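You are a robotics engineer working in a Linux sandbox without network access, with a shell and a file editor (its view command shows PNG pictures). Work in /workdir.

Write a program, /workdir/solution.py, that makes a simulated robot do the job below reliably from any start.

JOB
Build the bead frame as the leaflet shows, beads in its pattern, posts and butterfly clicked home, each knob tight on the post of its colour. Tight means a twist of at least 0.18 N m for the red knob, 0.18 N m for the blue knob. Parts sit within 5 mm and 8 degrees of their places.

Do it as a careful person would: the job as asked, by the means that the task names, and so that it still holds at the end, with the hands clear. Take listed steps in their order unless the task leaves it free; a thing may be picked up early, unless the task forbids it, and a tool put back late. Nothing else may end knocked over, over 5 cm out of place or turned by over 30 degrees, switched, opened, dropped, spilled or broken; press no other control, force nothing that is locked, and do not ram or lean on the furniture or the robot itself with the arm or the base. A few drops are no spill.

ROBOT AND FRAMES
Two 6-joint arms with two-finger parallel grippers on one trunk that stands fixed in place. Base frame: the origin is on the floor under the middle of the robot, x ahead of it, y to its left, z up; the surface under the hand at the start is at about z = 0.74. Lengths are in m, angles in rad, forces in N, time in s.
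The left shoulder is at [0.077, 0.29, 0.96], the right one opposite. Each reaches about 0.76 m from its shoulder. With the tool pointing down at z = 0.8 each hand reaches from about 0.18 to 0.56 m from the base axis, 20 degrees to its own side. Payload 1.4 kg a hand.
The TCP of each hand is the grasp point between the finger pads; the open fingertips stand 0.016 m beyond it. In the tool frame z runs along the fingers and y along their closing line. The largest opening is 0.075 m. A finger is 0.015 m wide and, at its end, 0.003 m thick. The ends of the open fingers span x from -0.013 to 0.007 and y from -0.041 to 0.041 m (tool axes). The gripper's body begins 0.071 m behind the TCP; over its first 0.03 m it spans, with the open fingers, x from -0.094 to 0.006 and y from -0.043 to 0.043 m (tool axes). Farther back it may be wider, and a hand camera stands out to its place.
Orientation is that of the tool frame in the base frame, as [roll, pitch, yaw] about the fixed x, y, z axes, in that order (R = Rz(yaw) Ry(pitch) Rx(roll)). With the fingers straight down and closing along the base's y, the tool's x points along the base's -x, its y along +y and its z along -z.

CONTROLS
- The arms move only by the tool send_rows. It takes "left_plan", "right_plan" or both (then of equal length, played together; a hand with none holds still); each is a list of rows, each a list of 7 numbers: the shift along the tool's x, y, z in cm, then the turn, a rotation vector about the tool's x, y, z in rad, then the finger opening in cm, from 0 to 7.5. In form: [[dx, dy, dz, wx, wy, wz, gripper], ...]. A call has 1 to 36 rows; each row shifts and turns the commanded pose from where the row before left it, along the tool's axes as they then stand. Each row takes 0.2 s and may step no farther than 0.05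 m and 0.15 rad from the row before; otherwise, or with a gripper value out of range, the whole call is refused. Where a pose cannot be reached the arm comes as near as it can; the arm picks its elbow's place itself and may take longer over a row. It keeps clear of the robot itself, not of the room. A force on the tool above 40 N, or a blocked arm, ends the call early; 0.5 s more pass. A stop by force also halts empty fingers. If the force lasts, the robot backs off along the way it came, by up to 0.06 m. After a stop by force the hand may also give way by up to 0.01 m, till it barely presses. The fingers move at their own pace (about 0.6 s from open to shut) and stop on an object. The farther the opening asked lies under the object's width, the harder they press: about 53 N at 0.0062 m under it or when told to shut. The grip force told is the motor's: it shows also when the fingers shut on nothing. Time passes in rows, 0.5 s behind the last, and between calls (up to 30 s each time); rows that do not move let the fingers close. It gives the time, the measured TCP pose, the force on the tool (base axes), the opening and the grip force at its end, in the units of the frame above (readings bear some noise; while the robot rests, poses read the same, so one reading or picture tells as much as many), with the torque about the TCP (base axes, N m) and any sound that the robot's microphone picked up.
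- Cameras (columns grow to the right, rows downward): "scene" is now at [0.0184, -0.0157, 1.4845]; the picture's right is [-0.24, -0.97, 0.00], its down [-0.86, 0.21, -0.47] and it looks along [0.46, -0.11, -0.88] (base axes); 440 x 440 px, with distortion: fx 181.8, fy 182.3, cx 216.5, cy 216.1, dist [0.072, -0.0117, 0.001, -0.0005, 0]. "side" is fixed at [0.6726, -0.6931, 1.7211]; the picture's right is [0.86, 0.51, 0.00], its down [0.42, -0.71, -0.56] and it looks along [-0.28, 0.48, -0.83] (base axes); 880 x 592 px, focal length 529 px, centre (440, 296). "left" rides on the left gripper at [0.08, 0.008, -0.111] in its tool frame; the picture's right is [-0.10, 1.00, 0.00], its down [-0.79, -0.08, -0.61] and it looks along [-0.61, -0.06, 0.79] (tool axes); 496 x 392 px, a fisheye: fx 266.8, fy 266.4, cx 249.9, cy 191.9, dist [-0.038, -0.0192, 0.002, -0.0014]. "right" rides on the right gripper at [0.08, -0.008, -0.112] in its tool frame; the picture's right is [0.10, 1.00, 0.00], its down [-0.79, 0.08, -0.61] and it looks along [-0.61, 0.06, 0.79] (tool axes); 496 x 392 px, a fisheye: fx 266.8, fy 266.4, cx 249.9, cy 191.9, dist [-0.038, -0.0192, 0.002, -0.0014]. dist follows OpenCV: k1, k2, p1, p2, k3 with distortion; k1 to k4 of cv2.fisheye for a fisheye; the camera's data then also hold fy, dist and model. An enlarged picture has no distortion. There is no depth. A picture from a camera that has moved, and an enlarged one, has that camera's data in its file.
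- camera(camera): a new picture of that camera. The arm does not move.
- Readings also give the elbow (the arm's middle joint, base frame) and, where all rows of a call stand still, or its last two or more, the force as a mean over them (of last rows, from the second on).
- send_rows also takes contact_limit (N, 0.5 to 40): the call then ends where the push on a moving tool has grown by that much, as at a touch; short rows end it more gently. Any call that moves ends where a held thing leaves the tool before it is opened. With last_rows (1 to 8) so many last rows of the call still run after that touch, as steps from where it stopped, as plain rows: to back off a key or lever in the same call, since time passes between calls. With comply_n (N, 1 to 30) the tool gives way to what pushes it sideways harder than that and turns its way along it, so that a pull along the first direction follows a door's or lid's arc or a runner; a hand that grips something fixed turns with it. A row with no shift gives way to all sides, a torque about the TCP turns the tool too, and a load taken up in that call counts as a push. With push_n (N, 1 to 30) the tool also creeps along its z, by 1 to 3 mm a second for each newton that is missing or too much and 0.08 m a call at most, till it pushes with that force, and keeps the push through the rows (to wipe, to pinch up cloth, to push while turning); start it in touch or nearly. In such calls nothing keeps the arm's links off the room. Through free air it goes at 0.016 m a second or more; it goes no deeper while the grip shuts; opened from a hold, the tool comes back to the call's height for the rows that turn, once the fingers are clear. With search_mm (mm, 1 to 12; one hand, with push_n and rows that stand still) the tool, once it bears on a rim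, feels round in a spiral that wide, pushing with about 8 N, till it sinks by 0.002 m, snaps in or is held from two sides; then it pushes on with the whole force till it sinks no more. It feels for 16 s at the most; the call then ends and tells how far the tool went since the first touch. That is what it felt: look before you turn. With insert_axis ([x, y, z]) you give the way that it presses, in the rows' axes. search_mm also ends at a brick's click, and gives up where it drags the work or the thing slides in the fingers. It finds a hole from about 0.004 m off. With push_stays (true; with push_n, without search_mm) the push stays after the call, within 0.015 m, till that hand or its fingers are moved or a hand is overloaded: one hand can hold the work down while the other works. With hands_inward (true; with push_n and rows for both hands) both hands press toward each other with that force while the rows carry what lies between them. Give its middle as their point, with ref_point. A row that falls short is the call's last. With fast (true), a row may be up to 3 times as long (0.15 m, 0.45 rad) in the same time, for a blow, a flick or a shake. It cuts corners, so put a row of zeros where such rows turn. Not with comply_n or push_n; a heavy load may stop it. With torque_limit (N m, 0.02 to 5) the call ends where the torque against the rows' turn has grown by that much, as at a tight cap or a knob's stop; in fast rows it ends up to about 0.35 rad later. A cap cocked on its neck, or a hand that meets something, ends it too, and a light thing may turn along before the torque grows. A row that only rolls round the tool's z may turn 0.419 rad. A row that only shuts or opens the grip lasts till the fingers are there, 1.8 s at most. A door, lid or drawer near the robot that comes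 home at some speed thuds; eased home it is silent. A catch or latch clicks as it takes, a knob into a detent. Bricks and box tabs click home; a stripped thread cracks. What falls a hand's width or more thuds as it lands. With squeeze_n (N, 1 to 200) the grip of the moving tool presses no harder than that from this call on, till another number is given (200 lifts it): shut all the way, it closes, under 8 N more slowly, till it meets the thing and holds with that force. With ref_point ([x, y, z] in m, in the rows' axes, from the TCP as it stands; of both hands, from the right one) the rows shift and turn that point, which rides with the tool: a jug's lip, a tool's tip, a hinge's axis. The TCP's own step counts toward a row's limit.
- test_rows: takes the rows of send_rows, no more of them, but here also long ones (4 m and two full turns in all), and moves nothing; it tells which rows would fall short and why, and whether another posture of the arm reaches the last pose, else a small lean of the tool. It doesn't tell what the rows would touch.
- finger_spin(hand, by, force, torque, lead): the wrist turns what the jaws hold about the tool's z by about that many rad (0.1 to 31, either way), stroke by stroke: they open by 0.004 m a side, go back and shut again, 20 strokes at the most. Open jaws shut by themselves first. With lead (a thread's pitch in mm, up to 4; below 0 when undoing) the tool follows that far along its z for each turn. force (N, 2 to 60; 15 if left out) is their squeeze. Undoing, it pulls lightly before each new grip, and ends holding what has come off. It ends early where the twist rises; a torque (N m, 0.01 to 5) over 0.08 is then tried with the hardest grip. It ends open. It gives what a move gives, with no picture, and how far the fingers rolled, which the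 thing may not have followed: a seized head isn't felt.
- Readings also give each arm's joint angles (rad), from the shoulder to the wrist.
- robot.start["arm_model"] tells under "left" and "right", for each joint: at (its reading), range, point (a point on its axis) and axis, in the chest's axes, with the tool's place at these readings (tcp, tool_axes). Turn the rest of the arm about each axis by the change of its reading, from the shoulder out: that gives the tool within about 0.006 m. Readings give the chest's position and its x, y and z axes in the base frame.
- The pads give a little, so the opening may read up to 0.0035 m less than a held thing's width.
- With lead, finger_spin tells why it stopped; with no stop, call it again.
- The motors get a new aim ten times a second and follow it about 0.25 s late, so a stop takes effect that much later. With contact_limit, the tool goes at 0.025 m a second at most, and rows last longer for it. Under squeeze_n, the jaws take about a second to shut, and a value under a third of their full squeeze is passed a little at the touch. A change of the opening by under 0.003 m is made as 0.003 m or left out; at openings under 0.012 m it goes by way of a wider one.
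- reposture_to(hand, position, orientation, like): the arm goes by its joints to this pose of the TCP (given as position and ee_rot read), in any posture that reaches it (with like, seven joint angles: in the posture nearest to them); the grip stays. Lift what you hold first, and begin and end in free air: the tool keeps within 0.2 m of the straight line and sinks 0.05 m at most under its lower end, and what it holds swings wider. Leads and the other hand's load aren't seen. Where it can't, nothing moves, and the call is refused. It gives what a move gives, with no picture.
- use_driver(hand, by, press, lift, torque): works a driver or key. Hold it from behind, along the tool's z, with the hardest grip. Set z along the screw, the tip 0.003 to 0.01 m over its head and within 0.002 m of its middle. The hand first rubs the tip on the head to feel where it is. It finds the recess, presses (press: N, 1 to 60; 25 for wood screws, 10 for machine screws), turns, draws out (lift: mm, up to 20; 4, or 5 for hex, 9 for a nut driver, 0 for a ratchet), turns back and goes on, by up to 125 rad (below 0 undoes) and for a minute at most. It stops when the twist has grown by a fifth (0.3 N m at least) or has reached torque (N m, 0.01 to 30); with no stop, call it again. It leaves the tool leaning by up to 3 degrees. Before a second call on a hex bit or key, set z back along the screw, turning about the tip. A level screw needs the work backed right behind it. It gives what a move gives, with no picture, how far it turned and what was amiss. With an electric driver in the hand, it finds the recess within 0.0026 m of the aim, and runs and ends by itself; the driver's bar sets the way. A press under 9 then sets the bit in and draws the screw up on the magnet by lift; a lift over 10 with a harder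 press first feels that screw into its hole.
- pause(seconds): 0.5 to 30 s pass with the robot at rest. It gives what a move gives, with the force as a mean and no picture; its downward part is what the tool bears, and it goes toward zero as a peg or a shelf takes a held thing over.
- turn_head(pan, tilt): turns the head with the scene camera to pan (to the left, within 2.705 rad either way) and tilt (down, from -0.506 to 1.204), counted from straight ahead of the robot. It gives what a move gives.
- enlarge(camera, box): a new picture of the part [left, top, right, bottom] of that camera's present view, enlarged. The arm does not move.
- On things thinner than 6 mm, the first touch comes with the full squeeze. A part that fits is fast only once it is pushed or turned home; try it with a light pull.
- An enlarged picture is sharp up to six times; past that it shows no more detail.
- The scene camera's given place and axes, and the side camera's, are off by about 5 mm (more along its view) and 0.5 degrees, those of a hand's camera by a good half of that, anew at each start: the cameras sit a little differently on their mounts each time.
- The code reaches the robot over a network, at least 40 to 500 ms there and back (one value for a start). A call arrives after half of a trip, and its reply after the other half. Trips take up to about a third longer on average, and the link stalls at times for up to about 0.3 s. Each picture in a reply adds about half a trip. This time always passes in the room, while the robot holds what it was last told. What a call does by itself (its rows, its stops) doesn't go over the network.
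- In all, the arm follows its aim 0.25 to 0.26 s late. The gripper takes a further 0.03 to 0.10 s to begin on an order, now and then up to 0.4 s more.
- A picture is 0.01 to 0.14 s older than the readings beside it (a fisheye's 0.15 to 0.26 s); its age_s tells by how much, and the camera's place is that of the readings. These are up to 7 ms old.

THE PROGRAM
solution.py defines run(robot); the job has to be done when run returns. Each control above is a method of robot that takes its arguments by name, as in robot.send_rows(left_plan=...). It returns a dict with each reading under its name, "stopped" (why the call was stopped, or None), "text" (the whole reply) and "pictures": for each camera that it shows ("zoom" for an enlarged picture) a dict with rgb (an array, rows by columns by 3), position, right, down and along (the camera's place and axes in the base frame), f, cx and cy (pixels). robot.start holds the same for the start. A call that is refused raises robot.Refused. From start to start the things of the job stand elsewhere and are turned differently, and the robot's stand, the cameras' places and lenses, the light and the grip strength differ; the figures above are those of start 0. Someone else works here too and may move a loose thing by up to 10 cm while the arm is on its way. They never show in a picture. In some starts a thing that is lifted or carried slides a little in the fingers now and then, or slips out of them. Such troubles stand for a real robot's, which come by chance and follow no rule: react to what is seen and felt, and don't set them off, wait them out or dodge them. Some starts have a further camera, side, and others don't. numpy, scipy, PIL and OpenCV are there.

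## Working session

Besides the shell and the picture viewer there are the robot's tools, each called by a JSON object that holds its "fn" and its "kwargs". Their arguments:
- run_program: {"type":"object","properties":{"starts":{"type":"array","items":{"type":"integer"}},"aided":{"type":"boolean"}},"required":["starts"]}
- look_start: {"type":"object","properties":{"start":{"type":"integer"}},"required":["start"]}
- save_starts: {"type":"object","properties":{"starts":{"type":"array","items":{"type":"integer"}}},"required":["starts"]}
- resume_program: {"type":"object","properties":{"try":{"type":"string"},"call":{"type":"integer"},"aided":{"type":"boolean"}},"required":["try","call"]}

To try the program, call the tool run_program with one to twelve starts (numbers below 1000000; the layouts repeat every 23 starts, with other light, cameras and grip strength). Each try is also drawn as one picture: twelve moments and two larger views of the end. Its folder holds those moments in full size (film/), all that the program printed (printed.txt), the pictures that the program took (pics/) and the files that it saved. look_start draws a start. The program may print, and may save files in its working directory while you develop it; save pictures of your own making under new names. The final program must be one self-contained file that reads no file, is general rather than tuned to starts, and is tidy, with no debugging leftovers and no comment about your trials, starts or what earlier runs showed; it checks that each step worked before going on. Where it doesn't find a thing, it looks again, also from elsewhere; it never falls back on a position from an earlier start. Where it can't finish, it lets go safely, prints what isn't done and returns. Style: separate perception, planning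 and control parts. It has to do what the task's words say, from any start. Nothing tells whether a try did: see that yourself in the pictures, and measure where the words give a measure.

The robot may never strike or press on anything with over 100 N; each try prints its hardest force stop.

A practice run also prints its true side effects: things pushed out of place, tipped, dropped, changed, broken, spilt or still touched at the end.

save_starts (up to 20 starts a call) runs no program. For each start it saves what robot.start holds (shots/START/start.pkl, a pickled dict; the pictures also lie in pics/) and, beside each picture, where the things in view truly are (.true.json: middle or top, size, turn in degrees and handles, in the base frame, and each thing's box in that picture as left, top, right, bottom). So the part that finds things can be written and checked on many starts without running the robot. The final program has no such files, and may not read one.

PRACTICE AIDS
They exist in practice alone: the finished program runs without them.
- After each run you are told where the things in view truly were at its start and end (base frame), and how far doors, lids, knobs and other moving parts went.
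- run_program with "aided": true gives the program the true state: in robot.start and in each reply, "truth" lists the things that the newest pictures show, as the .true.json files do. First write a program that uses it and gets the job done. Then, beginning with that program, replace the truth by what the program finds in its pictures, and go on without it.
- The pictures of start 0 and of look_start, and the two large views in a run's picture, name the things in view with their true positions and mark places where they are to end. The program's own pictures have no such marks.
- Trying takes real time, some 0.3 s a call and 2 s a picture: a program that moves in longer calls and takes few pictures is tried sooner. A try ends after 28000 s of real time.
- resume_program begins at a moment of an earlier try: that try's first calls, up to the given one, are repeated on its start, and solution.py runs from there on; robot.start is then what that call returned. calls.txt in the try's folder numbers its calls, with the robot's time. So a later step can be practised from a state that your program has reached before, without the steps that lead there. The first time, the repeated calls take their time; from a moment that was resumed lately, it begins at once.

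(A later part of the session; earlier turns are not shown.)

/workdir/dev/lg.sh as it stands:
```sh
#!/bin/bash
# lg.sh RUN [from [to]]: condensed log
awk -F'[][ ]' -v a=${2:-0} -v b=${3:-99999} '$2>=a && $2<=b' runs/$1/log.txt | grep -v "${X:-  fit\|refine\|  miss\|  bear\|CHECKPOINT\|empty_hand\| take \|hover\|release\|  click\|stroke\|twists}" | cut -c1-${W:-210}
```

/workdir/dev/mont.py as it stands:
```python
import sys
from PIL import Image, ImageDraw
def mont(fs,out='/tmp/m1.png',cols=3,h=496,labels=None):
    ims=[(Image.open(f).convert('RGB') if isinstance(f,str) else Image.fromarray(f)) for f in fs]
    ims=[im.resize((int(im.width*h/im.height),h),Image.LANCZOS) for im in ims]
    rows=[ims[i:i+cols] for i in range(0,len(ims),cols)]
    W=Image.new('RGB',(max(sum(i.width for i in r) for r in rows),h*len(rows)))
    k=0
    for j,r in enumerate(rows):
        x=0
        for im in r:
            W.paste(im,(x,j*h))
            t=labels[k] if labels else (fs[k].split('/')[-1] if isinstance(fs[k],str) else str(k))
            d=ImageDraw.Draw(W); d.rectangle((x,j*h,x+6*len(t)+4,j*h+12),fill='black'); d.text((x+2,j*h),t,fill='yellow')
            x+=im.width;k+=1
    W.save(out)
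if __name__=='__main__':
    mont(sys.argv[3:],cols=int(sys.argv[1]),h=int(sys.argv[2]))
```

{"fn": "run_program", "kwargs": {"starts": [138,140,141,144,145,146,148,151]}}

```text
start 138: the program ran to its end; ended at 2387 s after 1723 calls; force stops 0; side effects: none; picture: runs/043_start138/film.png
truly, at the start (base frame, m): frame base middle [0.468, -0.183, 0.762], turned -91.0 degrees; wooden rod middle [0.537, 0.181, 0.827], turned 177.0 degrees; wooden rod middle [0.534, 0.116, 0.827], turned 177.0 degrees; wooden rod middle [0.531, 0.051, 0.827], turned 177.0 degrees; ball bead middle [0.288, -0.102, 0.757], turned -140.0 degrees; ball bead middle [0.399, 0.05, 0.757], turned -10.0 degrees; ball bead middle [0.624, 0.166, 0.757], turned -168.0 degrees; cube bead middle [0.289, 0.246, 0.757], turned -87.0 degrees; cube bead middle [0.319, 0.364, 0.757], turned 53.0 degrees; cube bead middle [0.502, 0.268, 0.757], turned -24.0 degrees; drum bead middle [0.478, 0.343, 0.757], turned -124.0 degrees; drum bead middle [0.228, 0.032, 0.757], turned 132.0 degrees; drum bead middle [0.369, 0.294, 0.757], turned 169.0 degrees; top rail middle [0.247, -0.426, 0.754], turned -82.0 degrees; red post middle [0.524, -0.452, 0.843], turned -101.0 degrees; red knob middle [0.352, -0.306, 0.75], turned 63.0 degrees
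truly, at the end (base frame, m): frame base middle [0.288, 0.004, 0.762], turned -92.0 degrees; wooden rod middle [0.29, 0.068, 0.842], turned 29.0 degrees; wooden rod middle [0.288, 0.004, 0.842], turned 33.0 degrees; wooden rod middle [0.285, -0.06, 0.842], turned 114.0 degrees; ball bead middle [0.288, 0.005, 0.836], turned 167.0 degrees; ball bead middle [0.291, 0.068, 0.801], turned -14.0 degrees; ball bead middle [0.284, -0.06, 0.871], turned 104.0 degrees; cube bead middle [0.291, 0.069, 0.871], turned 178.0 degrees; cube bead middle [0.284, -0.06, 0.836], turned -2.0 degrees; cube bead middle [0.287, 0.004, 0.801], turned -92.0 degrees; drum bead middle [0.288, 0.004, 0.871], turned -179.0 degrees; drum bead middle [0.284, -0.06, 0.801], turned 142.0 degrees; drum bead middle [0.291, 0.069, 0.836], turned 163.0 degrees; top rail middle [0.288, 0.004, 0.926], turned 88.0 degrees; red post middle [0.293, 0.139, 0.858], turned -2.0 degrees; red knob middle [0.293, 0.139, 0.951], turned -7.0 degrees
Giving up: the same step has failed again and again.
Not built in: butterfly.

start 140: the program ran to its end; ended at 1950 s after 1381 calls; force stops 0; side effects: none; picture: runs/043_start140/film.png
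truly, at the start (base frame, m): frame base middle [0.397, -0.229, 0.762], turned -3.0 degrees; wooden rod middle [0.515, 0.044, 0.827], turned -170.0 degrees; wooden rod middle [0.526, -0.02, 0.827], turned -170.0 degrees; wooden rod middle [0.537, -0.084, 0.827], turned -170.0 degrees; ball bead middle [0.323, -0.059, 0.757], turned -130.0 degrees; ball bead middle [0.241, -0.101, 0.757], turned -122.0 degrees; ball bead middle [0.425, 0.229, 0.757], turned -168.0 degrees; cube bead middle [0.254, 0.199, 0.757], turned -141.0 degrees; cube bead middle [0.563, 0.207, 0.757], turned 59.0 degrees; cube bead middle [0.43, 0.056, 0.757], turned -93.0 degrees; drum bead middle [0.421, 0.116, 0.757], turned 86.0 degrees; drum bead middle [0.317, 0.091, 0.757], turned -46.0 degrees; drum bead middle [0.343, 0.193, 0.757], turned -90.0 degrees; top rail middle [0.288, -0.575, 0.754], turned -73.0 degrees; red post middle [0.429, -0.578, 0.843], turned -75.0 degrees; red knob middle [0.48, -0.386, 0.75], turned 78.0 degrees
truly, at the end (base frame, m): frame base middle [0.377, -0.301, 0.762], turned -90.0 degrees; wooden rod middle [0.377, -0.365, 0.842], turned -122.0 degrees; wooden rod middle [0.377, -0.301, 0.842], turned -105.0 degrees; wooden rod middle [0.377, -0.237, 0.842], turned -149.0 degrees; ball bead middle [0.378, -0.3, 0.836], turned -134.0 degrees; ball bead middle [0.377, -0.236, 0.801], turned -130.0 degrees; ball bead middle [0.377, -0.364, 0.871], turned 69.0 degrees; cube bead middle [0.375, -0.365, 0.836], turned 90.0 degrees; cube bead middle [0.377, -0.238, 0.871], turned 0.0 degrees; cube bead middle [0.376, -0.301, 0.801], turned 178.0 degrees; drum bead middle [0.377, -0.364, 0.801], turned 165.0 degrees; drum bead middle [0.377, -0.237, 0.836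], turned -90.0 degrees; drum bead middle [0.378, -0.301, 0.871], turned 153.0 degrees; top rail middle [0.377, -0.3, 0.926], turned -90.0 degrees; red post middle [0.377, -0.166, 0.858], turned -90.0 degrees; red knob middle [0.377, -0.166, 0.951], turned 42.0 degrees
The bead frame is built.

start 141: the program ran to its end; ended at 2103 s after 1472 calls; force stops 0; side effects: none; picture: runs/043_start141/film.png
truly, at the start (base frame, m): frame base middle [0.488, -0.017, 0.762], turned 98.0 degrees; wooden rod middle [0.668, 0.381, 0.827], turned -153.0 degrees; wooden rod middle [0.697, 0.324, 0.827], turned -153.0 degrees; wooden rod middle [0.727, 0.266, 0.827], turned -153.0 degrees; ball bead middle [0.326, 0.005, 0.757], turned -149.0 degrees; ball bead middle [0.451, 0.473, 0.757], turned 8.0 degrees; ball bead middle [0.435, 0.389, 0.757], turned 85.0 degrees; cube bead middle [0.52, 0.416, 0.757], turned 6.0 degrees; cube bead middle [0.351, 0.266, 0.757], turned 168.0 degrees; cube bead middle [0.3, -0.088, 0.757], turned -104.0 degrees; drum bead middle [0.298, 0.173, 0.757], turned -86.0 degrees; drum bead middle [0.414, 0.302, 0.757], turned -174.0 degrees; drum bead middle [0.379, 0.497, 0.757], turned -129.0 degrees; top rail middle [0.345, -0.296, 0.754], turned -91.0 degrees; red post middle [0.555, -0.284, 0.843], turned -106.0 degrees; red knob middle [0.267, -0.169, 0.75], turned 67.0 degrees
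truly, at the end (base frame, m): frame base middle [0.337, 0.256, 0.762], turned 88.0 degrees; wooden rod middle [0.334, 0.192, 0.842], turned -99.0 degrees; wooden rod middle [0.337, 0.255, 0.842], turned 130.0 degrees; wooden rod middle [0.339, 0.319, 0.842], turned 149.0 degrees; ball bead middle [0.333, 0.192, 0.801], turned -110.0 degrees; ball bead middle [0.336, 0.256, 0.836], turned -173.0 degrees; ball bead middle [0.339, 0.318, 0.871], turned -146.0 degrees; cube bead middle [0.339, 0.32, 0.836], turned 88.0 degrees; cube bead middle [0.336, 0.255, 0.801], turned -92.0 degrees; cube bead middle [0.333, 0.191, 0.871], turned -92.0 degrees; drum bead middle [0.336, 0.256, 0.871], turned -168.0 degrees; drum bead middle [0.333, 0.192, 0.836], turned 167.0 degrees; drum bead middle [0.339, 0.319, 0.801], turned 159.0 degrees; top rail middle [0.337, 0.255, 0.926], turned -92.0 degrees; red post middle [0.331, 0.121, 0.858], turned -2.0 degrees; red knob middle [0.331, 0.121, 0.951], turned -96.0 degrees
The bead frame is built.

start 144: the program ran to its end; ended at 1529 s after 1427 calls; force stops 0; side effects: none; picture: runs/043_start144/film.png
truly, at the start (base frame, m): frame base middle [0.487, -0.04, 0.762], turned -95.0 degrees; wooden rod middle [0.563, 0.323, 0.827], turned -176.0 degrees; wooden rod middle [0.567, 0.258, 0.827], turned -176.0 degrees; wooden rod middle [0.571, 0.193, 0.827], turned -176.0 degrees; ball bead middle [0.43, 0.478, 0.757], turned 12.0 degrees; ball bead middle [0.325, 0.043, 0.757], turned -67.0 degrees; ball bead middle [0.447, 0.256, 0.757], turned 179.0 degrees; cube bead middle [0.284, 0.195, 0.757], turned -62.0 degrees; cube bead middle [0.36, 0.192, 0.757], turned 75.0 degrees; cube bead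 middle [0.456, 0.371, 0.757], turned -93.0 degrees; drum bead middle [0.326, -0.058, 0.757], turned -54.0 degrees; drum bead middle [0.369, 0.327, 0.757], turned -137.0 degrees; drum bead middle [0.691, 0.261, 0.757], turned 88.0 degrees; top rail middle [0.345, -0.453, 0.754], turned 104.0 degrees; red post middle [0.649, -0.335, 0.843], turned -103.0 degrees; red knob middle [0.468, -0.292, 0.75], turned -156.0 degrees
truly, at the end (base frame, m): frame base middle [0.27, 0.088, 0.762], turned -71.0 degrees; wooden rod middle [0.292, 0.028, 0.842], turned -105.0 degrees; wooden rod middle [0.249, 0.148, 0.842], turned 169.0 degrees; wooden rod middle [0.27, 0.088, 0.842], turned -127.0 degrees; ball bead middle [0.249, 0.147, 0.801], turned -136.0 degrees; ball bead middle [0.293, 0.027, 0.871], turned -20.0 degrees; ball bead middle [0.27, 0.088, 0.836], turned -157.0 degrees; cube bead middle [0.292, 0.028, 0.836], turned 18.0 degrees; cube bead middle [0.269, 0.088, 0.801], turned 109.0 degrees; cube bead middle [0.249, 0.148, 0.871], turned -162.0 degrees; drum bead middle [0.249, 0.148, 0.836], turned -36.0 degrees; drum bead middle [0.292, 0.028, 0.801], turned -114.0 degrees; drum bead middle [0.268, 0.088, 0.871], turned 93.0 degrees; top rail middle [0.345, -0.453, 0.754], turned 104.0 degrees; red post middle [0.4, 0.492, 0.753], turned 170.0 degrees; red knob middle [0.468, -0.292, 0.75], turned -156.0 degrees
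Giving up: the same step has failed again and again.
Not built in: red post, blue post, rail, red knob, blue knob, butterfly.

start 145: the program ran to its end; ended at 1288 s after 1052 calls; force stops 0; side effects: none; picture: runs/043_start145/film.png
truly, at the start (base frame, m): frame base middle [0.466, -0.116, 0.762], turned -91.0 degrees; wooden rod middle [0.442, 0.24, 0.827], turned 158.0 degrees; wooden rod middle [0.418, 0.179, 0.827], turned 158.0 degrees; wooden rod middle [0.394, 0.119, 0.827], turned 158.0 degrees; ball bead middle [0.298, 0.134, 0.757], turned 110.0 degrees; ball bead middle [0.252, -0.052, 0.757], turned 47.0 degrees; ball bead middle [0.267, 0.226, 0.757], turned 163.0 degrees; cube bead middle [0.358, 0.362, 0.757], turned -141.0 degrees; cube bead middle [0.676, 0.222, 0.757], turned -49.0 degrees; cube bead middle [0.335, -0.061, 0.757], turned 141.0 degrees; drum bead middle [0.257, 0.302, 0.757], turned 29.0 degrees; drum bead middle [0.328, 0.019, 0.757], turned 149.0 degrees; drum bead middle [0.575, 0.398, 0.757], turned -57.0 degrees; top rail middle [0.318, -0.437, 0.754], turned -97.0 degrees; red post middle [0.583, -0.384, 0.843], turned -118.0 degrees; red knob middle [0.235, -0.379, 0.75], turned 8.0 degrees
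truly, at the end (base frame, m): frame base middle [0.349, -0.341, 0.762], turned -105.0 degrees; wooden rod middle [0.333, -0.403, 0.842], turned 156.0 degrees; wooden rod middle [0.349, -0.341, 0.842], turned 31.0 degrees; wooden rod middle [0.365, -0.279, 0.842], turned 42.0 degrees; ball bead middle [0.365, -0.279, 0.801], turned 39.0 degrees; ball bead middle [0.348, -0.342, 0.836], turned -71.0 degrees; ball bead middle [0.333, -0.402, 0.871], turned 91.0 degrees; cube bead middle [0.333, -0.402, 0.836], turned 76.0 degrees; cube bead middle [0.366, -0.278, 0.871], turned 165.0 degrees; cube bead middle [0.349, -0.341, 0.801], turned -105.0 degrees; drum bead middle [0.333, -0.402, 0.801], turned -18.0 degrees; drum bead middle [0.365, -0.28, 0.836], turned -79.0 degrees; drum bead middle [0.349, -0.341, 0.871], turned -56.0 degrees; top rail middle [0.349, -0.341, 0.926], turned 75.0 degrees; red post middle [0.384, -0.211, 0.858], turned -105.0 degrees; red knob middle [0.235, -0.379, 0.75], turned 8.0 degrees
Giving up: the same step has failed again and again.
Not built in: red knob, blue knob, butterfly.

start 146: the program ran to its end; ended at 1341 s after 903 calls; force stops 0; side effects: none; picture: runs/043_start146/film.png
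truly, at the start (base frame, m): frame base middle [0.299, -0.36, 0.762], turned 93.0 degrees; wooden rod middle [0.466, 0.005, 0.827], turned -176.0 degrees; wooden rod middle [0.471, -0.059, 0.827], turned -176.0 degrees; wooden rod middle [0.475, -0.124, 0.827], turned -176.0 degrees; ball bead middle [0.26, -0.123, 0.757], turned -52.0 degrees; ball bead middle [0.513, -0.278, 0.757], turned 117.0 degrees; ball bead middle [0.337, 0.171, 0.757], turned 170.0 degrees; cube bead middle [0.328, -0.105, 0.757], turned 174.0 degrees; cube bead middle [0.659, -0.036, 0.757], turned 119.0 degrees; cube bead middle [0.39, -0.101, 0.757], turned 32.0 degrees; drum bead middle [0.372, 0.0, 0.757], turned 141.0 degrees; drum bead middle [0.673, 0.053, 0.757], turned 166.0 degrees; drum bead middle [0.239, 0.104, 0.757], turned -49.0 degrees; top rail middle [0.24, -0.727, 0.754], turned 104.0 degrees; red post middle [0.448, -0.649, 0.843], turned -83.0 degrees; red knob middle [0.528, -0.4, 0.75], turned 86.0 degrees
truly, at the end (base frame, m): frame base middle [0.341, -0.342, 0.762], turned 90.0 degrees; wooden rod middle [0.341, -0.406, 0.842], turned 146.0 degrees; wooden rod middle [0.341, -0.343, 0.842], turned 149.0 degrees; wooden rod middle [0.34, -0.278, 0.842], turned 176.0 degrees; ball bead middle [0.34, -0.343, 0.836], turned -178.0 degrees; ball bead middle [0.343, -0.406, 0.871], turned 112.0 degrees; ball bead middle [0.34, -0.279, 0.801], turned -22.0 degrees; cube bead middle [0.341, -0.407, 0.836], turned 89.0 degrees; cube bead middle [0.339, -0.279, 0.871], turned 90.0 degrees; cube bead middle [0.34, -0.343, 0.801], turned 90.0 degrees; drum bead middle [0.34, -0.278, 0.836], turned 78.0 degrees; drum bead middle [0.341, -0.344, 0.871], turned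 62.0 degrees; drum bead middle [0.341, -0.407, 0.801], turned 148.0 degrees; top rail middle [0.24, -0.727, 0.754], turned 104.0 degrees; red post middle [0.34, -0.207, 0.857], turned 90.0 degrees; red knob middle [0.528, -0.4, 0.75], turned 86.0 degrees
Giving up: the same step has failed again and again.
Not built in: red post, blue post, rail, red knob, blue knob, butterfly.

start 148: the program ran to its end; ended at 1702 s after 1378 calls; force stops 1, the hardest at 40 N; side effects: none; picture: runs/043_start148/film.png
truly, at the start (base frame, m): frame base middle [0.479, -0.146, 0.762], turned -93.0 degrees; wooden rod middle [0.451, 0.241, 0.827], turned -171.0 degrees; wooden rod middle [0.461, 0.177, 0.827], turned -171.0 degrees; wooden rod middle [0.472, 0.113, 0.827], turned -171.0 degrees; ball bead middle [0.346, 0.067, 0.757], turned 172.0 degrees; ball bead middle [0.347, 0.319, 0.757], turned -75.0 degrees; ball bead middle [0.241, 0.111, 0.757], turned 87.0 degrees; cube bead middle [0.267, 0.006, 0.757], turned -138.0 degrees; cube bead middle [0.421, 0.35, 0.757], turned -49.0 degrees; cube bead middle [0.327, 0.159, 0.757], turned 106.0 degrees; drum bead middle [0.322, -0.087, 0.757], turned -134.0 degrees; drum bead middle [0.252, 0.275, 0.757], turned 118.0 degrees; drum bead middle [0.242, 0.2, 0.757], turned -115.0 degrees; top rail middle [0.297, -0.394, 0.754], turned -85.0 degrees; red post middle [0.481, -0.444, 0.843], turned -91.0 degrees; red knob middle [0.574, -0.514, 0.75], turned 59.0 degrees
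truly, at the end (base frame, m): frame base middle [0.33, -0.321, 0.762], turned -90.0 degrees; wooden rod middle [0.33, -0.385, 0.842], turned 173.0 degrees; wooden rod middle [0.33, -0.321, 0.842], turned -147.0 degrees; wooden rod middle [0.331, -0.257, 0.842], turned -129.0 degrees; ball bead middle [0.33, -0.257, 0.801], turned 141.0 degrees; ball bead middle [0.33, -0.386, 0.871], turned -86.0 degrees; ball bead middle [0.33, -0.32, 0.836], turned 89.0 degrees; cube bead middle [0.33, -0.321, 0.801], turned -180.0 degrees; cube bead middle [0.33, -0.256, 0.871], turned -91.0 degrees; cube bead middle [0.33, -0.385, 0.836], turned 90.0 degrees; drum bead middle [0.331, -0.385, 0.801], turned 30.0 degrees; drum bead middle [0.331, -0.32, 0.871], turned -14.0 degrees; drum bead middle [0.331, -0.257, 0.836], turned 22.0 degrees; top rail middle [0.331, -0.322, 0.926], turned 90.0 degrees; red post middle [0.33, -0.186, 0.858], turned -1.0 degrees; red knob middle [0.298, -0.059, 0.756], turned -90.0 degrees
Giving up: the same step has failed again and again.
Not built in: red knob, blue knob, butterfly.

start 151: the program ran to its end; ended at 1984 s after 1648 calls; force stops 0; side effects: none; picture: runs/043_start151/film.png
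truly, at the start (base frame, m): frame base middle [0.521, -0.108, 0.762], turned -90.0 degrees; wooden rod middle [0.641, 0.274, 0.827], turned -160.0 degrees; wooden rod middle [0.664, 0.213, 0.827], turned -160.0 degrees; wooden rod middle [0.686, 0.152, 0.827], turned -160.0 degrees; ball bead middle [0.387, -0.065, 0.757], turned 73.0 degrees; ball bead middle [0.523, 0.109, 0.757], turned -71.0 degrees; ball bead middle [0.467, 0.262, 0.757], turned 96.0 degrees; cube bead middle [0.335, 0.349, 0.757], turned 37.0 degrees; cube bead middle [0.389, 0.264, 0.757], turned 87.0 degrees; cube bead middle [0.449, 0.373, 0.757], turned 119.0 degrees; drum bead middle [0.309, -0.071, 0.757], turned 22.0 degrees; drum bead middle [0.342, 0.089, 0.757], turned -144.0 degrees; drum bead middle [0.463, 0.195, 0.757], turned -158.0 degrees; top rail middle [0.363, -0.33, 0.754], turned -83.0 degrees; red post middle [0.589, -0.373, 0.843], turned -91.0 degrees; red knob middle [0.277, -0.3, 0.75], turned 25.0 degrees
truly, at the end (base frame, m): frame base middle [0.344, 0.048, 0.762], turned -88.0 degrees; wooden rod middle [0.341, 0.112, 0.842], turned -121.0 degrees; wooden rod middle [0.344, 0.049, 0.842], turned -166.0 degrees; wooden rod middle [0.347, -0.015, 0.842], turned -155.0 degrees; ball bead middle [0.345, 0.049, 0.836], turned 155.0 degrees; ball bead middle [0.348, -0.015, 0.871], turned -130.0 degrees; ball bead middle [0.341, 0.112, 0.801], turned -100.0 degrees; cube bead middle [0.341, 0.111, 0.871], turned 92.0 degrees; cube bead middle [0.344, 0.048, 0.801], turned -177.0 degrees; cube bead middle [0.347, -0.014, 0.836], turned 91.0 degrees; drum bead middle [0.34, 0.112, 0.836], turned -89.0 degrees; drum bead middle [0.345, 0.049, 0.871], turned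 -98.0 degrees; drum bead middle [0.347, -0.016, 0.801], turned 117.0 degrees; top rail middle [0.344, 0.049, 0.926], turned 92.0 degrees; red post middle [0.338, 0.183, 0.858], turned 2.0 degrees; red knob middle [0.338, 0.183, 0.951], turned -3.0 degrees
The bead frame is built.
```

```bash
cd /workdir; for s in 138 140 141 144 145 146 148 151; do echo "== $s"; grep -h "PRINT\|rake\|press_home\|reclaim\|LEARNED\|Trace\|Error" runs/043_start$s/log.txt | cut -c1-130; done
```

```text
== 138
[687 801s] LEARNED [ 0.4617 -4.0746  8.    ]
[712 820s] press_home red post
[742 865s] PRINT Trouble: the blue post is not where it was seen.
[1446 1789s] PRINT Trouble: no butterfly is to be found.
[1503 1916s] PRINT Trouble: no butterfly is to be found.
[1535 1981s] PRINT Trouble: the butterfly is not where it was seen.
[1598 2123s] PRINT Trouble: no butterfly is to be found.
[1657 2254s] PRINT Trouble: the butterfly is not where it was seen.
[1722 2381s] PRINT Trouble: no butterfly is to be found.
[1722 2381s] PRINT Giving up: the same step has failed again and again.
[1723 2387s] PRINT Not built in: butterfly.
== 140
[211 351s] LEARNED [ 3.4186 -0.6151 -5.9403]
[236 376s] LEARNED [ 8.    -1.746 -8.   ]
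[261 401s] LEARNED [ 7.9503 -1.7262 -8.    ]
[274 411s] PRINT Trouble: a pose is out of the right arm's reach.
[1381 1950s] PRINT The bead frame is built.
== 141
[1472 2103s] PRINT The bead frame is built.
== 144
[279 398s] LEARNED [ 2.6828 -0.1522 -4.6973]
[304 416s] LEARNED [ 4.0836 -0.2491 -6.4686]
[331 434s] LEARNED [ 8.     -0.3505 -8.    ]
[357 452s] LEARNED [ 8.     -0.6785 -8.    ]
[370 459s] PRINT Trouble: the rod does not go in.
[498 570s]   rake rod [0.491 0.026 0.743] 47 [ 0.042  -0.0639  0.0319] [-0.044   0.0668 -0.    ]
[511 580s] PRINT Trouble: the rod has not come along.
[532 618s]   rake rod [0.476 0.033 0.744] 47 [ 0.0417 -0.0638  0.0319] [-0.0438  0.067  -0.    ]
[562 654s]   rake rod [0.46  0.081 0.746] 50 [ 0.0474 -0.0611  0.029 ] [-0.0245  0.0316 -0.    ]
[594 692s]   rake rod [0.46  0.096 0.746] 44 [ 0.046  -0.0366  0.0313] [-0.0313  0.0249 -0.    ]
[615 718s] PRINT Trouble: the rod is not where it was seen.
[638 760s]   rake rod [0.461 0.041 0.743] 44 [ 0.0464 -0.0466  0.0313] [-0.0282  0.0283 -0.    ]
[1039 1176s] PRINT Trouble: the red post has slipped out of the right hand.
[1111 1245s] LEARNED [ 2.4877  0.1151 -2.3305]
[1131 1260s] LEARNED [ 2.9389  0.1862 -2.6384]
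[1157 1295s] LEARNED [ 5.8619  0.2922 -4.8668]
[1183 1309s] LEARNED [ 8.      0.891  -7.2519]
[1193 1315s] PRINT Trouble: the red post does not go in.
[1246 1368s] PRINT Trouble: the red post has not stayed where it was put.
[1261 1385s]   rake red post [ 0.463 -0.082  0.754] 44 [0.0619 0.0807 0.028 ] [-0.0487 -0.0635 -0.    ]
[1310 1435s] LEARNED [ 0.0787 -4.5202 -5.3662]
[1320 1442s] PRINT Trouble: the frame is not where it was seen.
[1361 1467s] LEARNED [0.3783 5.6918 6.8888]
[1387 1485s] LEARNED [-0.7898  7.789   8.    ]
[1396 1494s] PRINT Trouble: the frame is not where it was seen.
[1426 1522s] PRINT Trouble: the red post has not stayed where it was put.
[1426 1522s] PRINT Giving up: the same step has failed again and again.
[1427 1529s] PRINT Not built in: red post, blue post, rail, red knob, blue knob, butterfly.
== 145
[223 336s] LEARNED [ 0.5827 -1.6733 -2.9937]
[431 539s] PRINT Trouble: the drum is not where it was seen.
[783 983s] PRINT Trouble: the red post sticks in its stand.
[797 1014s] PRINT Trouble: the red post is not where it was seen.
[979 1212s] PRINT Trouble: the right hand has missed the red knob.
[1002 1236s] PRINT Trouble: the right hand has missed the red knob.
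[1025 1260s] PRINT Trouble: the right hand has missed the red knob.
[1036 1265s] PRINT Trouble: no red knob is within reach.
[1044 1265s] PRINT Trouble: no red knob is within reach.
[1052 1265s] PRINT Trouble: no red knob is within reach.
[1052 1265s] PRINT Giving up: the same step has failed again and again.
[1052 1265s] PRINT Not built in: red knob, blue knob, butterfly.
== 146
[662 883s] press_home red post
[666 889s] PRINT Trouble: the red post is not where it was seen.
[676 895s] reclaim red post
[684 895s] press_home red post
[712 975s] PRINT Trouble: the red post has not clicked home.
[722 984s] reclaim red post
[757 1092s] press_home red post
[761 1102s] PRINT Trouble: the red post is not where it was seen.
[771 1108s] reclaim red post
[779 1108s] press_home red post
[807 1179s] PRINT Trouble: the red post has not clicked home.
[817 1184s] reclaim red post
[825 1184s] press_home red post
[854 1254s] PRINT Trouble: the red post has not clicked home.
[864 1261s] reclaim red post
[872 1261s] press_home red post
[902 1334s] PRINT Trouble: the red post has not clicked home.
[902 1334s] PRINT Giving up: the same step has failed again and again.
[903 1341s] PRINT Not built in: red post, blue post, rail, red knob, blue knob, butterfly.
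== 148
[406 495s] PRINT Trouble: the right hand has missed the cube.
[886 1001s] PRINT Trouble: the red knob has not stayed where it was put.
[987 1159s] PRINT Trouble: no red knob can be brought to its place.
[1084 1291s] PRINT Trouble: no red knob can be brought to its place.
[1181 1420s] PRINT Trouble: no red knob can be brought to its place.
[1279 1554s] PRINT Trouble: no red knob can be brought to its place.
[1377 1694s] PRINT Trouble: no red knob can be brought to its place.
[1377 1694s] PRINT Giving up: the same step has failed again and again.
[1378 1702s] PRINT Not built in: red knob, blue knob, butterfly.
== 151
[322 448s] LEARNED [ 3.2075 -1.0742 -4.0915]
[350 467s] LEARNED [ 4.1336 -1.4161 -4.4948]
[371 486s] LEARNED [ 7.1289 -2.2338 -6.8623]
[803 951s] LEARNED [-0.0551  2.3252 -3.6534]
[1259 1515s] LEARNED [-0.2459  0.8561  1.876 ]
[1287 1552s] LEARNED [-0.1992  0.7036  1.5466]
[1309 1586s] LEARNED [-0.2834  0.9495  2.0287]
[1648 1984s] PRINT The bead frame is built.
```

```bash
cd /workdir && X=CHECKP W=150 dev/lg.sh 043_start140 170 330 | grep -v "  fit\|refine" | head -70
```

```text
[170 304s]   bear (0.5 -0.0 -1.0 | 0.0 0.0 0.0)
[171 306s]   bear (0.5 0.1 -1.3 | 0.0 0.0 0.0)
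[177 309s] RESULT rod (2.4 0.3 -1.9 | 0.0 0.0 0.0)
[177 309s] BUILD 1 rod
[177 309s] empty_hand
[177 309s]   plan right rod [ 0.526 -0.02   0.827] slant 25 cost 0.5 to [ 0.367 -0.298  0.76 ]
[177 309s] take right
[189 327s] hover right rod
[197 331s]   head view (1.4 0.6 1.3 | 0.1 -0.0 -0.1) 0.95 278.0
[204 338s]   miss (-1.1 -0.4 38.3 | 0.0 0.4 0.2)
[208 341s]   miss (0.0 -0.1 33.3 | 0.1 0.2 0.1)
[209 346s]   bear (11.0 -2.6 16.6 | 0.0 0.0 0.0)
[210 349s]   bear (11.2 -2.6 16.6 | 0.0 0.0 0.0)
[211 351s]   bear (20.5 -3.9 15.3 | 0.0 0.0 0.0)
[211 351s] LEARNED [ 3.4186 -0.6151 -5.9403]
[222 355s]   head view (2.0 0.6 0.8 | 0.0 -0.0 -0.0) 0.93 280.0
[229 364s]   miss (1.2 -0.9 36.3 | -0.2 -0.1 0.1)
[233 366s]   miss (0.1 -0.6 34.0 | -0.2 0.1 0.1)
[234 372s]   bear (8.0 -2.2 11.5 | 0.0 0.0 0.0)
[235 374s]   bear (10.0 -2.0 10.8 | 0.0 0.0 0.0)
[236 376s]   bear (14.5 -3.2 10.0 | 0.0 0.0 0.0)
[236 376s] LEARNED [ 8.    -1.746 -8.   ]
[245 380s]   head view (2.7 1.4 1.1 | -0.0 -0.1 0.1) 0.95 292.0
[254 388s]   miss (0.8 -2.3 36.5 | -0.2 -0.1 -0.3)
[258 391s]   miss (0.7 -0.4 34.0 | -0.1 0.1 -0.1)
[259 396s]   bear (7.9 -1.0 13.3 | 0.0 0.0 0.0)
[260 399s]   bear (9.8 -2.0 13.1 | 0.0 0.0 0.0)
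[261 401s]   bear (14.8 -2.6 11.9 | 0.0 0.0 0.0)
[261 401s] LEARNED [ 7.9503 -1.7262 -8.    ]
[270 405s]   head view (2.4 1.3 1.5 | -0.0 -0.0 0.1) 0.92 238.0
[274 411s] PRINT Trouble: a pose is out of the right arm's reach.
[274 411s] recover
[275 412s] look_again
[284 415s]   gone [] new [] missing [] base [ 0.3681 -0.2964] -89.9
[284 415s] BUILD 1 rod
[287 415s] hover right rod
[294 426s]   head view (0.6 0.7 -1.4 | 0.1 0.1 -0.0) 0.95 281.0
[299 433s]   miss (-0.9 1.2 37.3 | -0.1 0.2 0.2)
[302 434s]   miss (-0.2 0.7 33.3 | -0.0 -0.0 0.1)
[303 439s]   bear (1.5 3.2 0.7 | 0.0 0.0 0.0)
[304 441s]   bear (1.9 3.4 0.6 | 0.0 0.0 0.0)
[312 444s] RESULT rod (0.6 -0.3 0.3 | 0.0 0.0 0.0)
[312 444s] BUILD 2 rod
[312 444s] empty_hand
[312 444s]   plan right rod [0.515 0.045 0.827] slant 30 cost 0.5 to [ 0.368 -0.362  0.762]
[312 444s] take right
[326 465s] hover right rod
```

```bash
cd /workdir && X=CHECKP W=150 dev/lg.sh 043_start144 240 400 | grep -v "  fit\|refine" | head -60; cat dev/tr.sh; sed -n '/^class Step/,/^def about_knob/p' src/f_planning.py
```

```text
[243 358s]   unmoved 1.0 0.95 17.0
[245 364s]   unmoved 0.96 0.95 296.0
[245 364s]   calibrated 20 ('left', [-0.1, -0.5, -0.7, -3.7, -0.2, -0.0], [-15.0, 0.0, 0.0]) ('right', [-0.1, -0.1, 0.4, 0.7, -0.2, 1.3], [6.0, 0.0, 1
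[245 364s] BUILD 0 rod
[245 364s] empty_hand
[245 364s]   plan left rod [0.566 0.323 0.827] slant 25 cost 0.4 to [0.329 0.112 0.761]
[245 364s] take left
[258 382s] hover left rod
[266 386s]   head view (-0.4 -1.5 -1.0 | -0.1 -0.0 0.1) 0.96 290.0
[273 390s]   miss (-0.9 1.9 38.3 | 0.0 0.5 0.2)
[277 391s]   miss (-0.6 0.0 35.4 | 0.4 0.1 0.0)
[278 395s]   bear (4.4 0.1 18.0 | 0.0 0.0 0.0)
[279 398s]   bear (9.6 -1.5 17.8 | 0.0 0.0 0.0)
[279 398s] LEARNED [ 2.6828 -0.1522 -4.6973]
[289 401s]   head view (-0.5 -1.7 -1.0 | -0.0 -0.0 0.0) 0.95 289.4
[295 405s]   miss (-0.1 1.0 36.4 | -0.3 0.5 0.1)
[298 406s]   miss (1.1 -0.2 34.6 | -0.0 -0.2 -0.1)
[301 407s]   miss (-0.3 -0.0 31.8 | -0.0 -0.2 -0.1)
[302 411s]   bear (7.1 0.3 16.1 | 0.0 0.0 0.0)
[303 414s]   bear (9.3 -0.2 16.0 | 0.0 0.0 0.0)
[304 416s]   bear (16.6 -0.3 14.7 | 0.0 0.0 0.0)
[304 416s] LEARNED [ 4.0836 -0.2491 -6.4686]
[313 419s]   head view (0.3 -1.2 -0.6 | -0.1 -0.0 0.1) 0.99 295.2
[321 423s]   miss (-0.2 1.2 34.4 | -0.2 0.2 -0.1)
[325 424s]   miss (1.2 -0.2 33.4 | -0.2 -0.4 0.1)
[328 425s]   miss (0.2 0.2 31.4 | -0.1 -0.1 0.2)
[329 430s]   bear (9.6 0.6 13.8 | 0.0 0.0 0.0)
[330 432s]   bear (12.1 0.4 13.6 | 0.0 0.0 0.0)
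[331 434s]   bear (17.5 0.4 12.7 | 0.0 0.0 0.0)
[331 434s] LEARNED [ 8.     -0.3505 -8.    ]
[339 437s]   head view (-1.8 -0.6 1.2 | -0.0 0.0 0.0) 0.97 277.0
[345 441s]   miss (4.0 -4.5 32.0 | -0.5 -0.2 0.3)
[348 442s]   miss (0.9 -1.6 34.0 | -0.3 -0.2 0.1)
[350 443s]   miss (-0.8 1.1 31.2 | 0.0 0.1 0.1)
[353 444s]   miss (-1.5 1.2 28.9 | 0.3 0.1 0.0)
[355 449s]   bear (6.1 0.5 10.5 | 0.0 0.0 0.0)
[356 451s]   bear (8.0 0.9 10.8 | 0.0 0.0 0.0)
[357 452s]   bear (14.1 0.8 9.6 | 0.0 0.0 0.0)
[357 452s] LEARNED [ 8.     -0.6785 -8.    ]
[366 455s]   head view (-1.3 -4.1 0.7 | -0.0 0.0 0.0) 0.94 159.0
[370 459s] PRINT Trouble: the rod does not go in.
[370 459s] recover
[371 460s] look_again
[380 463s]   gone [] new [] missing [] base [0.3291 0.0476] -90.0
[380 463s] BUILD 0 rod
[382 463s] empty_hand
[384 463s] put_down left 
[400 479s]   plan left rod [0.571 0.258 0.827] slant 25 cost 0.4 to [0.329 0.112 0.761]
[400 479s] take left
#!/bin/bash
awk -F'[][]' -v a=$2 -v b=$3 '$2>=a && $2<=b' runs/$1/trace.txt | sed "${S:-s/trim ([^)]*)//}" | cut -c1-190
class Step:
    """One part to build in, with its seat on the base.

    depth: how far it goes down from its first touch. short: how far above its seat a light push leaves it.
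    slide and slant are those of its goal.
    """

    def __init__(self, kind, x, z, depth, short=0.0, slide=0.0, slant=70 * DEG):
        self.kind, self.seat, self.depth, self.short = kind, shift(x, 0, z), depth, short
        self.slide, self.slant, self.clicks = slide, slant, kind.endswith(("post", "butterfly"))
        self.part, self.clicked, self.setbacks = None, False, 0

    def goal(self, base):
        return Goal(base @ self.seat @ SHAPES[self.kind].twins, self.depth + HOVER, self.slide, self.slant)


def building_steps(pattern):
    """The leaflet's steps in their order."""
    steps = [Step("rod", x, BASE_TOP - ROD_DEPTH, ROD_DEPTH) for x in ROD_PLACES]
    for layer, kinds in enumerate(pattern):
        z = BASE_TOP + layer * BEAD_HEIGHT
        steps += [Step(kind, x, z, ROD_TOP - z, slide=ROD_TOP - z - 0.025) for kind, x in zip(kinds, ROD_PLACES)]
    steps += [Step(colour + " post", x, BASE_TOP - TENON, TENON, 0.001) for colour, x in POST_PLACES.items()]
    steps += [Step("rail", 0, RAIL_SEAT, STUD_TOP - POST_TOP)]
    steps += [Step(colour + " knob", x, RAIL_SEAT + RAIL_HEIGHT, STUD_TOP - POST_TOP - RAIL_HEIGHT, 0.0075, slant=3 * DEG)
              for colour, x in POST_PLACES.items()]
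    return steps + [Step("butterfly", 0, RAIL_SEAT + RAIL_HEIGHT - PEG, PEG, 0.001, slant=33 * DEG)]


KNOB_GRASP = frame(Z * 0.022, DOWN)


def about_knob(knob, yaws):
```

```bash
cd /workdir && S='s/xx//' dev/tr.sh 043_start140 198 212; X=CHECKP W=150 dev/lg.sh 043_start140 189 209 | grep "fit\|refine"; ls runs/043_start140/[fr]0{19,20,21,22}*; echo; grep -h -A1 "  miss" runs/04[013]_start*/log.txt | grep -c bear
```

```text
[200] right at [ 0.3725 -0.2982  0.9191] read-cmd (-0.4 -0.6 -0.3 | 0.0 0.5 0.2) trim (0.0 0.0 0.0 | 0.0 0.0 0.0) F [5.3, -0.5, 2.4] M [0.04, 0.11, 0.01] w 0.0079  
[201] right at [ 0.3722 -0.2981  0.9166] read-cmd (-0.9 -0.8 1.1 | -0.0 0.8 0.3) trim (0.2 0.3 0.1 | -0.0 -0.4 -0.1) F [2.8, -1.1, 1.8] M [0.01, 0.05, 0.02] w 0.0079  
[205] right at [ 0.3725 -0.2973  0.9117] read-cmd (-0.7 -0.3 1.0 | 0.0 0.7 0.3) trim (0.7 0.6 -0.6 | -0.0 -0.7 -0.2) F [0.9, -1.2, 2.6] M [0.02, 0.04, 0.05] w 0.0079  
[209] right at [ 0.3795 -0.2993  0.8953] read-cmd (6.3 -2.3 -15.4 | -0.3 -1.4 0.1) trim (0.7 0.4 -0.9 | -0.0 -0.7 -0.3) F [-1.1, -0.6, 7.2] M [0.04, 0.23, 0.02] w 0.0079 PUSH 
[210] right at [ 0.3797 -0.2993  0.8953] read-cmd (6.5 -2.2 -0.0 | -0.3 -1.4 0.1) trim (0.7 0.4 0.0 | -0.0 -0.7 -0.3) F [-1.3, 0.0, 6.6] M [0.02, 0.22, 0.05] w 0.0079 PUSH 
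[211] right at [ 0.3859 -0.2999  0.8943] read-cmd (12.7 -2.8 -1.0 | -0.7 -3.0 0.1) trim (0.7 0.4 0.0 | -0.0 -0.7 -0.3) F [-0.3, 0.2, 9.6] M [0.05, 0.25, 0.02] w 0.0077 PUSH 
[212] right at [ 0.3949 -0.3032  0.8931] read-cmd (9.0 -3.3 -1.2 | -0.7 -1.8 -0.1) trim (0.0 0.0 0.0 | 0.0 0.0 0.0) F [3.9, 1.0, 7.4] M [-0.03, 0.29, -0.08] w 0.0077  
[189 327s]   fit stand 1 (-0.4 -0.1 -0.6 | -0.0 0.0 0.2) sup 0.95 mer 0.95 n 172
[189 327s]   fit stand 1 (-21.5 7.7 -13.8 | 6.6 9.4 7.2) sup 0.31 mer 0.32 n 194
[191 331s]   fit rod 1 (-3.9 1.4 -1.7 | 0.4 1.3 -0.0) sup 0.96 mer 0.95 n 72
[192 331s]   refine rod 1 (0.0 0.4 1.0 | -0.0 -0.4 0.0) sup 0.99 mer 0.99 n 179 z 0.8061
[193 331s]   fit base 1 (-0.2 0.6 -0.8 | -0.1 0.0 0.0) sup 0.84 mer 0.80 n 185
[196 331s]   refine base 3 (-0.5 -0.4 0.0 | 0.1 0.3 0.0) sup 0.96 mer 0.97 n 517 z 0.7392
[198 331s]   fit rod 2 (-0.4 -0.3 -0.5 | -0.1 -0.3 -0.0) sup 0.91 mer 0.91 n 107
[199 331s]   refine rod 2 (-0.2 0.6 1.3 | 0.1 -0.0 0.0) sup 0.95 mer 0.95 n 209 z 0.8070
[204 338s]   refine base 3 (-0.3 -0.1 -0.0 | -0.0 -0.0 -0.0) sup 0.97 mer 0.97 n 751 z 0.7392
[208 341s]   refine base 3 (-0.0 0.4 0.1 | -0.1 -0.1 -0.0) sup 0.98 mer 0.98 n 670 z 0.7393
runs/043_start140/f0191_rod.jpg
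runs/043_start140/f0193_base.jpg
runs/043_start140/f0198_rod.jpg
runs/043_start140/f0216_rod.jpg
runs/043_start140/f0218_base.jpg
runs/043_start140/f0223_rod.jpg
runs/043_start140/r0192_rod.jpg
runs/043_start140/r0196_base.jpg
runs/043_start140/r0199_rod.jpg
runs/043_start140/r0204_base.jpg
runs/043_start140/r0208_base.jpg
runs/043_start140/r0217_rod.jpg
runs/043_start140/r0221_base.jpg
runs/043_start140/r0224_rod.jpg
runs/043_start140/r0229_base.jpg

351
```

```bash
cd /workdir && X=CHECKP W=150 dev/lg.sh 043_start140 212 290 | grep "fit\|refine" | grep -v "refine base"; cd dev; python mont.py 3 330 ../runs/043_start140/{f0191_rod,r0199_rod,r0208_base,f0216_rod,r0224_rod,r0233_base}.jpg
```

```text
[216 355s]   fit rod 1 (-5.5 2.1 -0.9 | 0.9 1.7 -0.0) sup 0.93 mer 0.83 n 80
[216 355s]   fit rod 1 (-11.6 3.3 -0.5 | 1.5 4.4 -0.1) sup 0.92 mer 0.84 n 86
[216 355s]   fit rod 1 (-13.6 3.7 0.8 | 1.5 4.9 -0.1) sup 0.87 mer 0.79 n 87
[217 355s]   refine rod 1 (-3.5 0.9 -0.4 | 0.4 0.8 -0.0) sup 0.79 mer 0.69 n 185 z 0.7919
[218 355s]   fit base 1 (0.3 -0.1 -0.7 | -0.1 0.1 -0.1) sup 0.88 mer 0.86 n 184
[223 355s]   fit rod 2 (-12.8 2.4 0.9 | 0.8 5.2 0.0) sup 0.83 mer 0.72 n 130
[223 355s]   fit rod 2 (-24.2 4.9 3.8 | 3.3 15.0 -0.0) sup 0.94 mer 0.87 n 122
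[224 355s]   refine rod 2 (-1.2 0.8 -1.3 | -0.7 -3.9 -0.1) sup 0.92 mer 0.87 n 216 z 0.7943
[240 380s]   fit rod 1 (-3.9 1.3 -1.1 | 0.3 1.3 -0.0) sup 0.84 mer 0.70 n 94
[240 380s]   fit rod 1 (-10.8 2.9 -2.9 | 1.1 4.5 -0.0) sup 0.86 mer 0.88 n 98
[241 380s]   refine rod 1 (-2.7 0.6 3.1 | 0.2 1.0 0.0) sup 0.92 mer 0.92 n 186 z 0.7898
[242 380s]   fit base 1 (-0.1 -0.5 -0.6 | 0.1 0.3 -0.1) sup 0.94 mer 0.93 n 144
[246 380s]   fit rod 2 (-1.8 0.2 2.6 | 0.2 1.8 0.0) sup 0.79 mer 0.78 n 135
[246 380s]   fit rod 2 (-7.4 1.7 10.6 | 1.6 7.6 0.1) sup 0.86 mer 0.87 n 130
[246 380s]   fit rod 2 (-8.8 2.1 12.7 | 1.7 7.7 0.1) sup 0.64 mer 0.67 n 133
[248 380s]   refine rod 3 (-0.8 0.8 1.5 | 0.8 0.9 -0.1) sup 0.75 mer 0.74 n 357 z 0.7939
[265 405s]   fit rod 1 (-3.0 1.6 -0.7 | 0.4 1.1 -0.0) sup 0.78 mer 0.63 n 95
[265 405s]   fit rod 1 (-16.6 5.1 -3.2 | 2.0 7.1 -0.1) sup 0.87 mer 0.88 n 110
[266 405s]   refine rod 1 (-9.3 1.9 5.4 | 1.0 4.4 0.0) sup 0.92 mer 0.92 n 196 z 0.7906
[267 405s]   fit base 1 (0.9 -0.8 -0.9 | -0.1 0.3 -0.2) sup 0.99 mer 0.98 n 94
[271 405s]   fit rod 2 (-3.9 0.7 1.7 | 0.3 2.0 0.0) sup 0.67 mer 0.67 n 137
[271 405s]   fit rod 2 (-4.7 1.0 11.4 | 1.2 5.7 0.1) sup 0.50 mer 0.53 n 136
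[271 405s]   fit rod 2 (-3.8 0.8 10.2 | 1.4 6.7 0.1) sup 0.83 mer 0.85 n 132
[272 405s]   refine rod 2 (0.1 0.0 5.7 | 0.5 1.3 -0.1) sup 0.91 mer 0.85 n 222 z 0.8066
[284 415s]   fit base 1 (2.8 1.8 0.5 | -0.1 0.0 0.3) sup 0.80 mer 0.79 n 254
[286 415s]   fit rod 1 (-2.5 1.1 -0.7 | 0.2 0.0 -0.2) sup 0.99 mer 0.99 n 79
[287 415s]   refine rod 1 (3.1 -1.1 -0.0 | -0.1 -0.5 -0.1) sup 1.00 mer 1.00 n 146 z 0.9574
[290 426s]   fit rod 1 (-0.5 -1.6 -2.4 | -0.2 0.2 0.0) sup 0.86 mer 0.86 n 72
```

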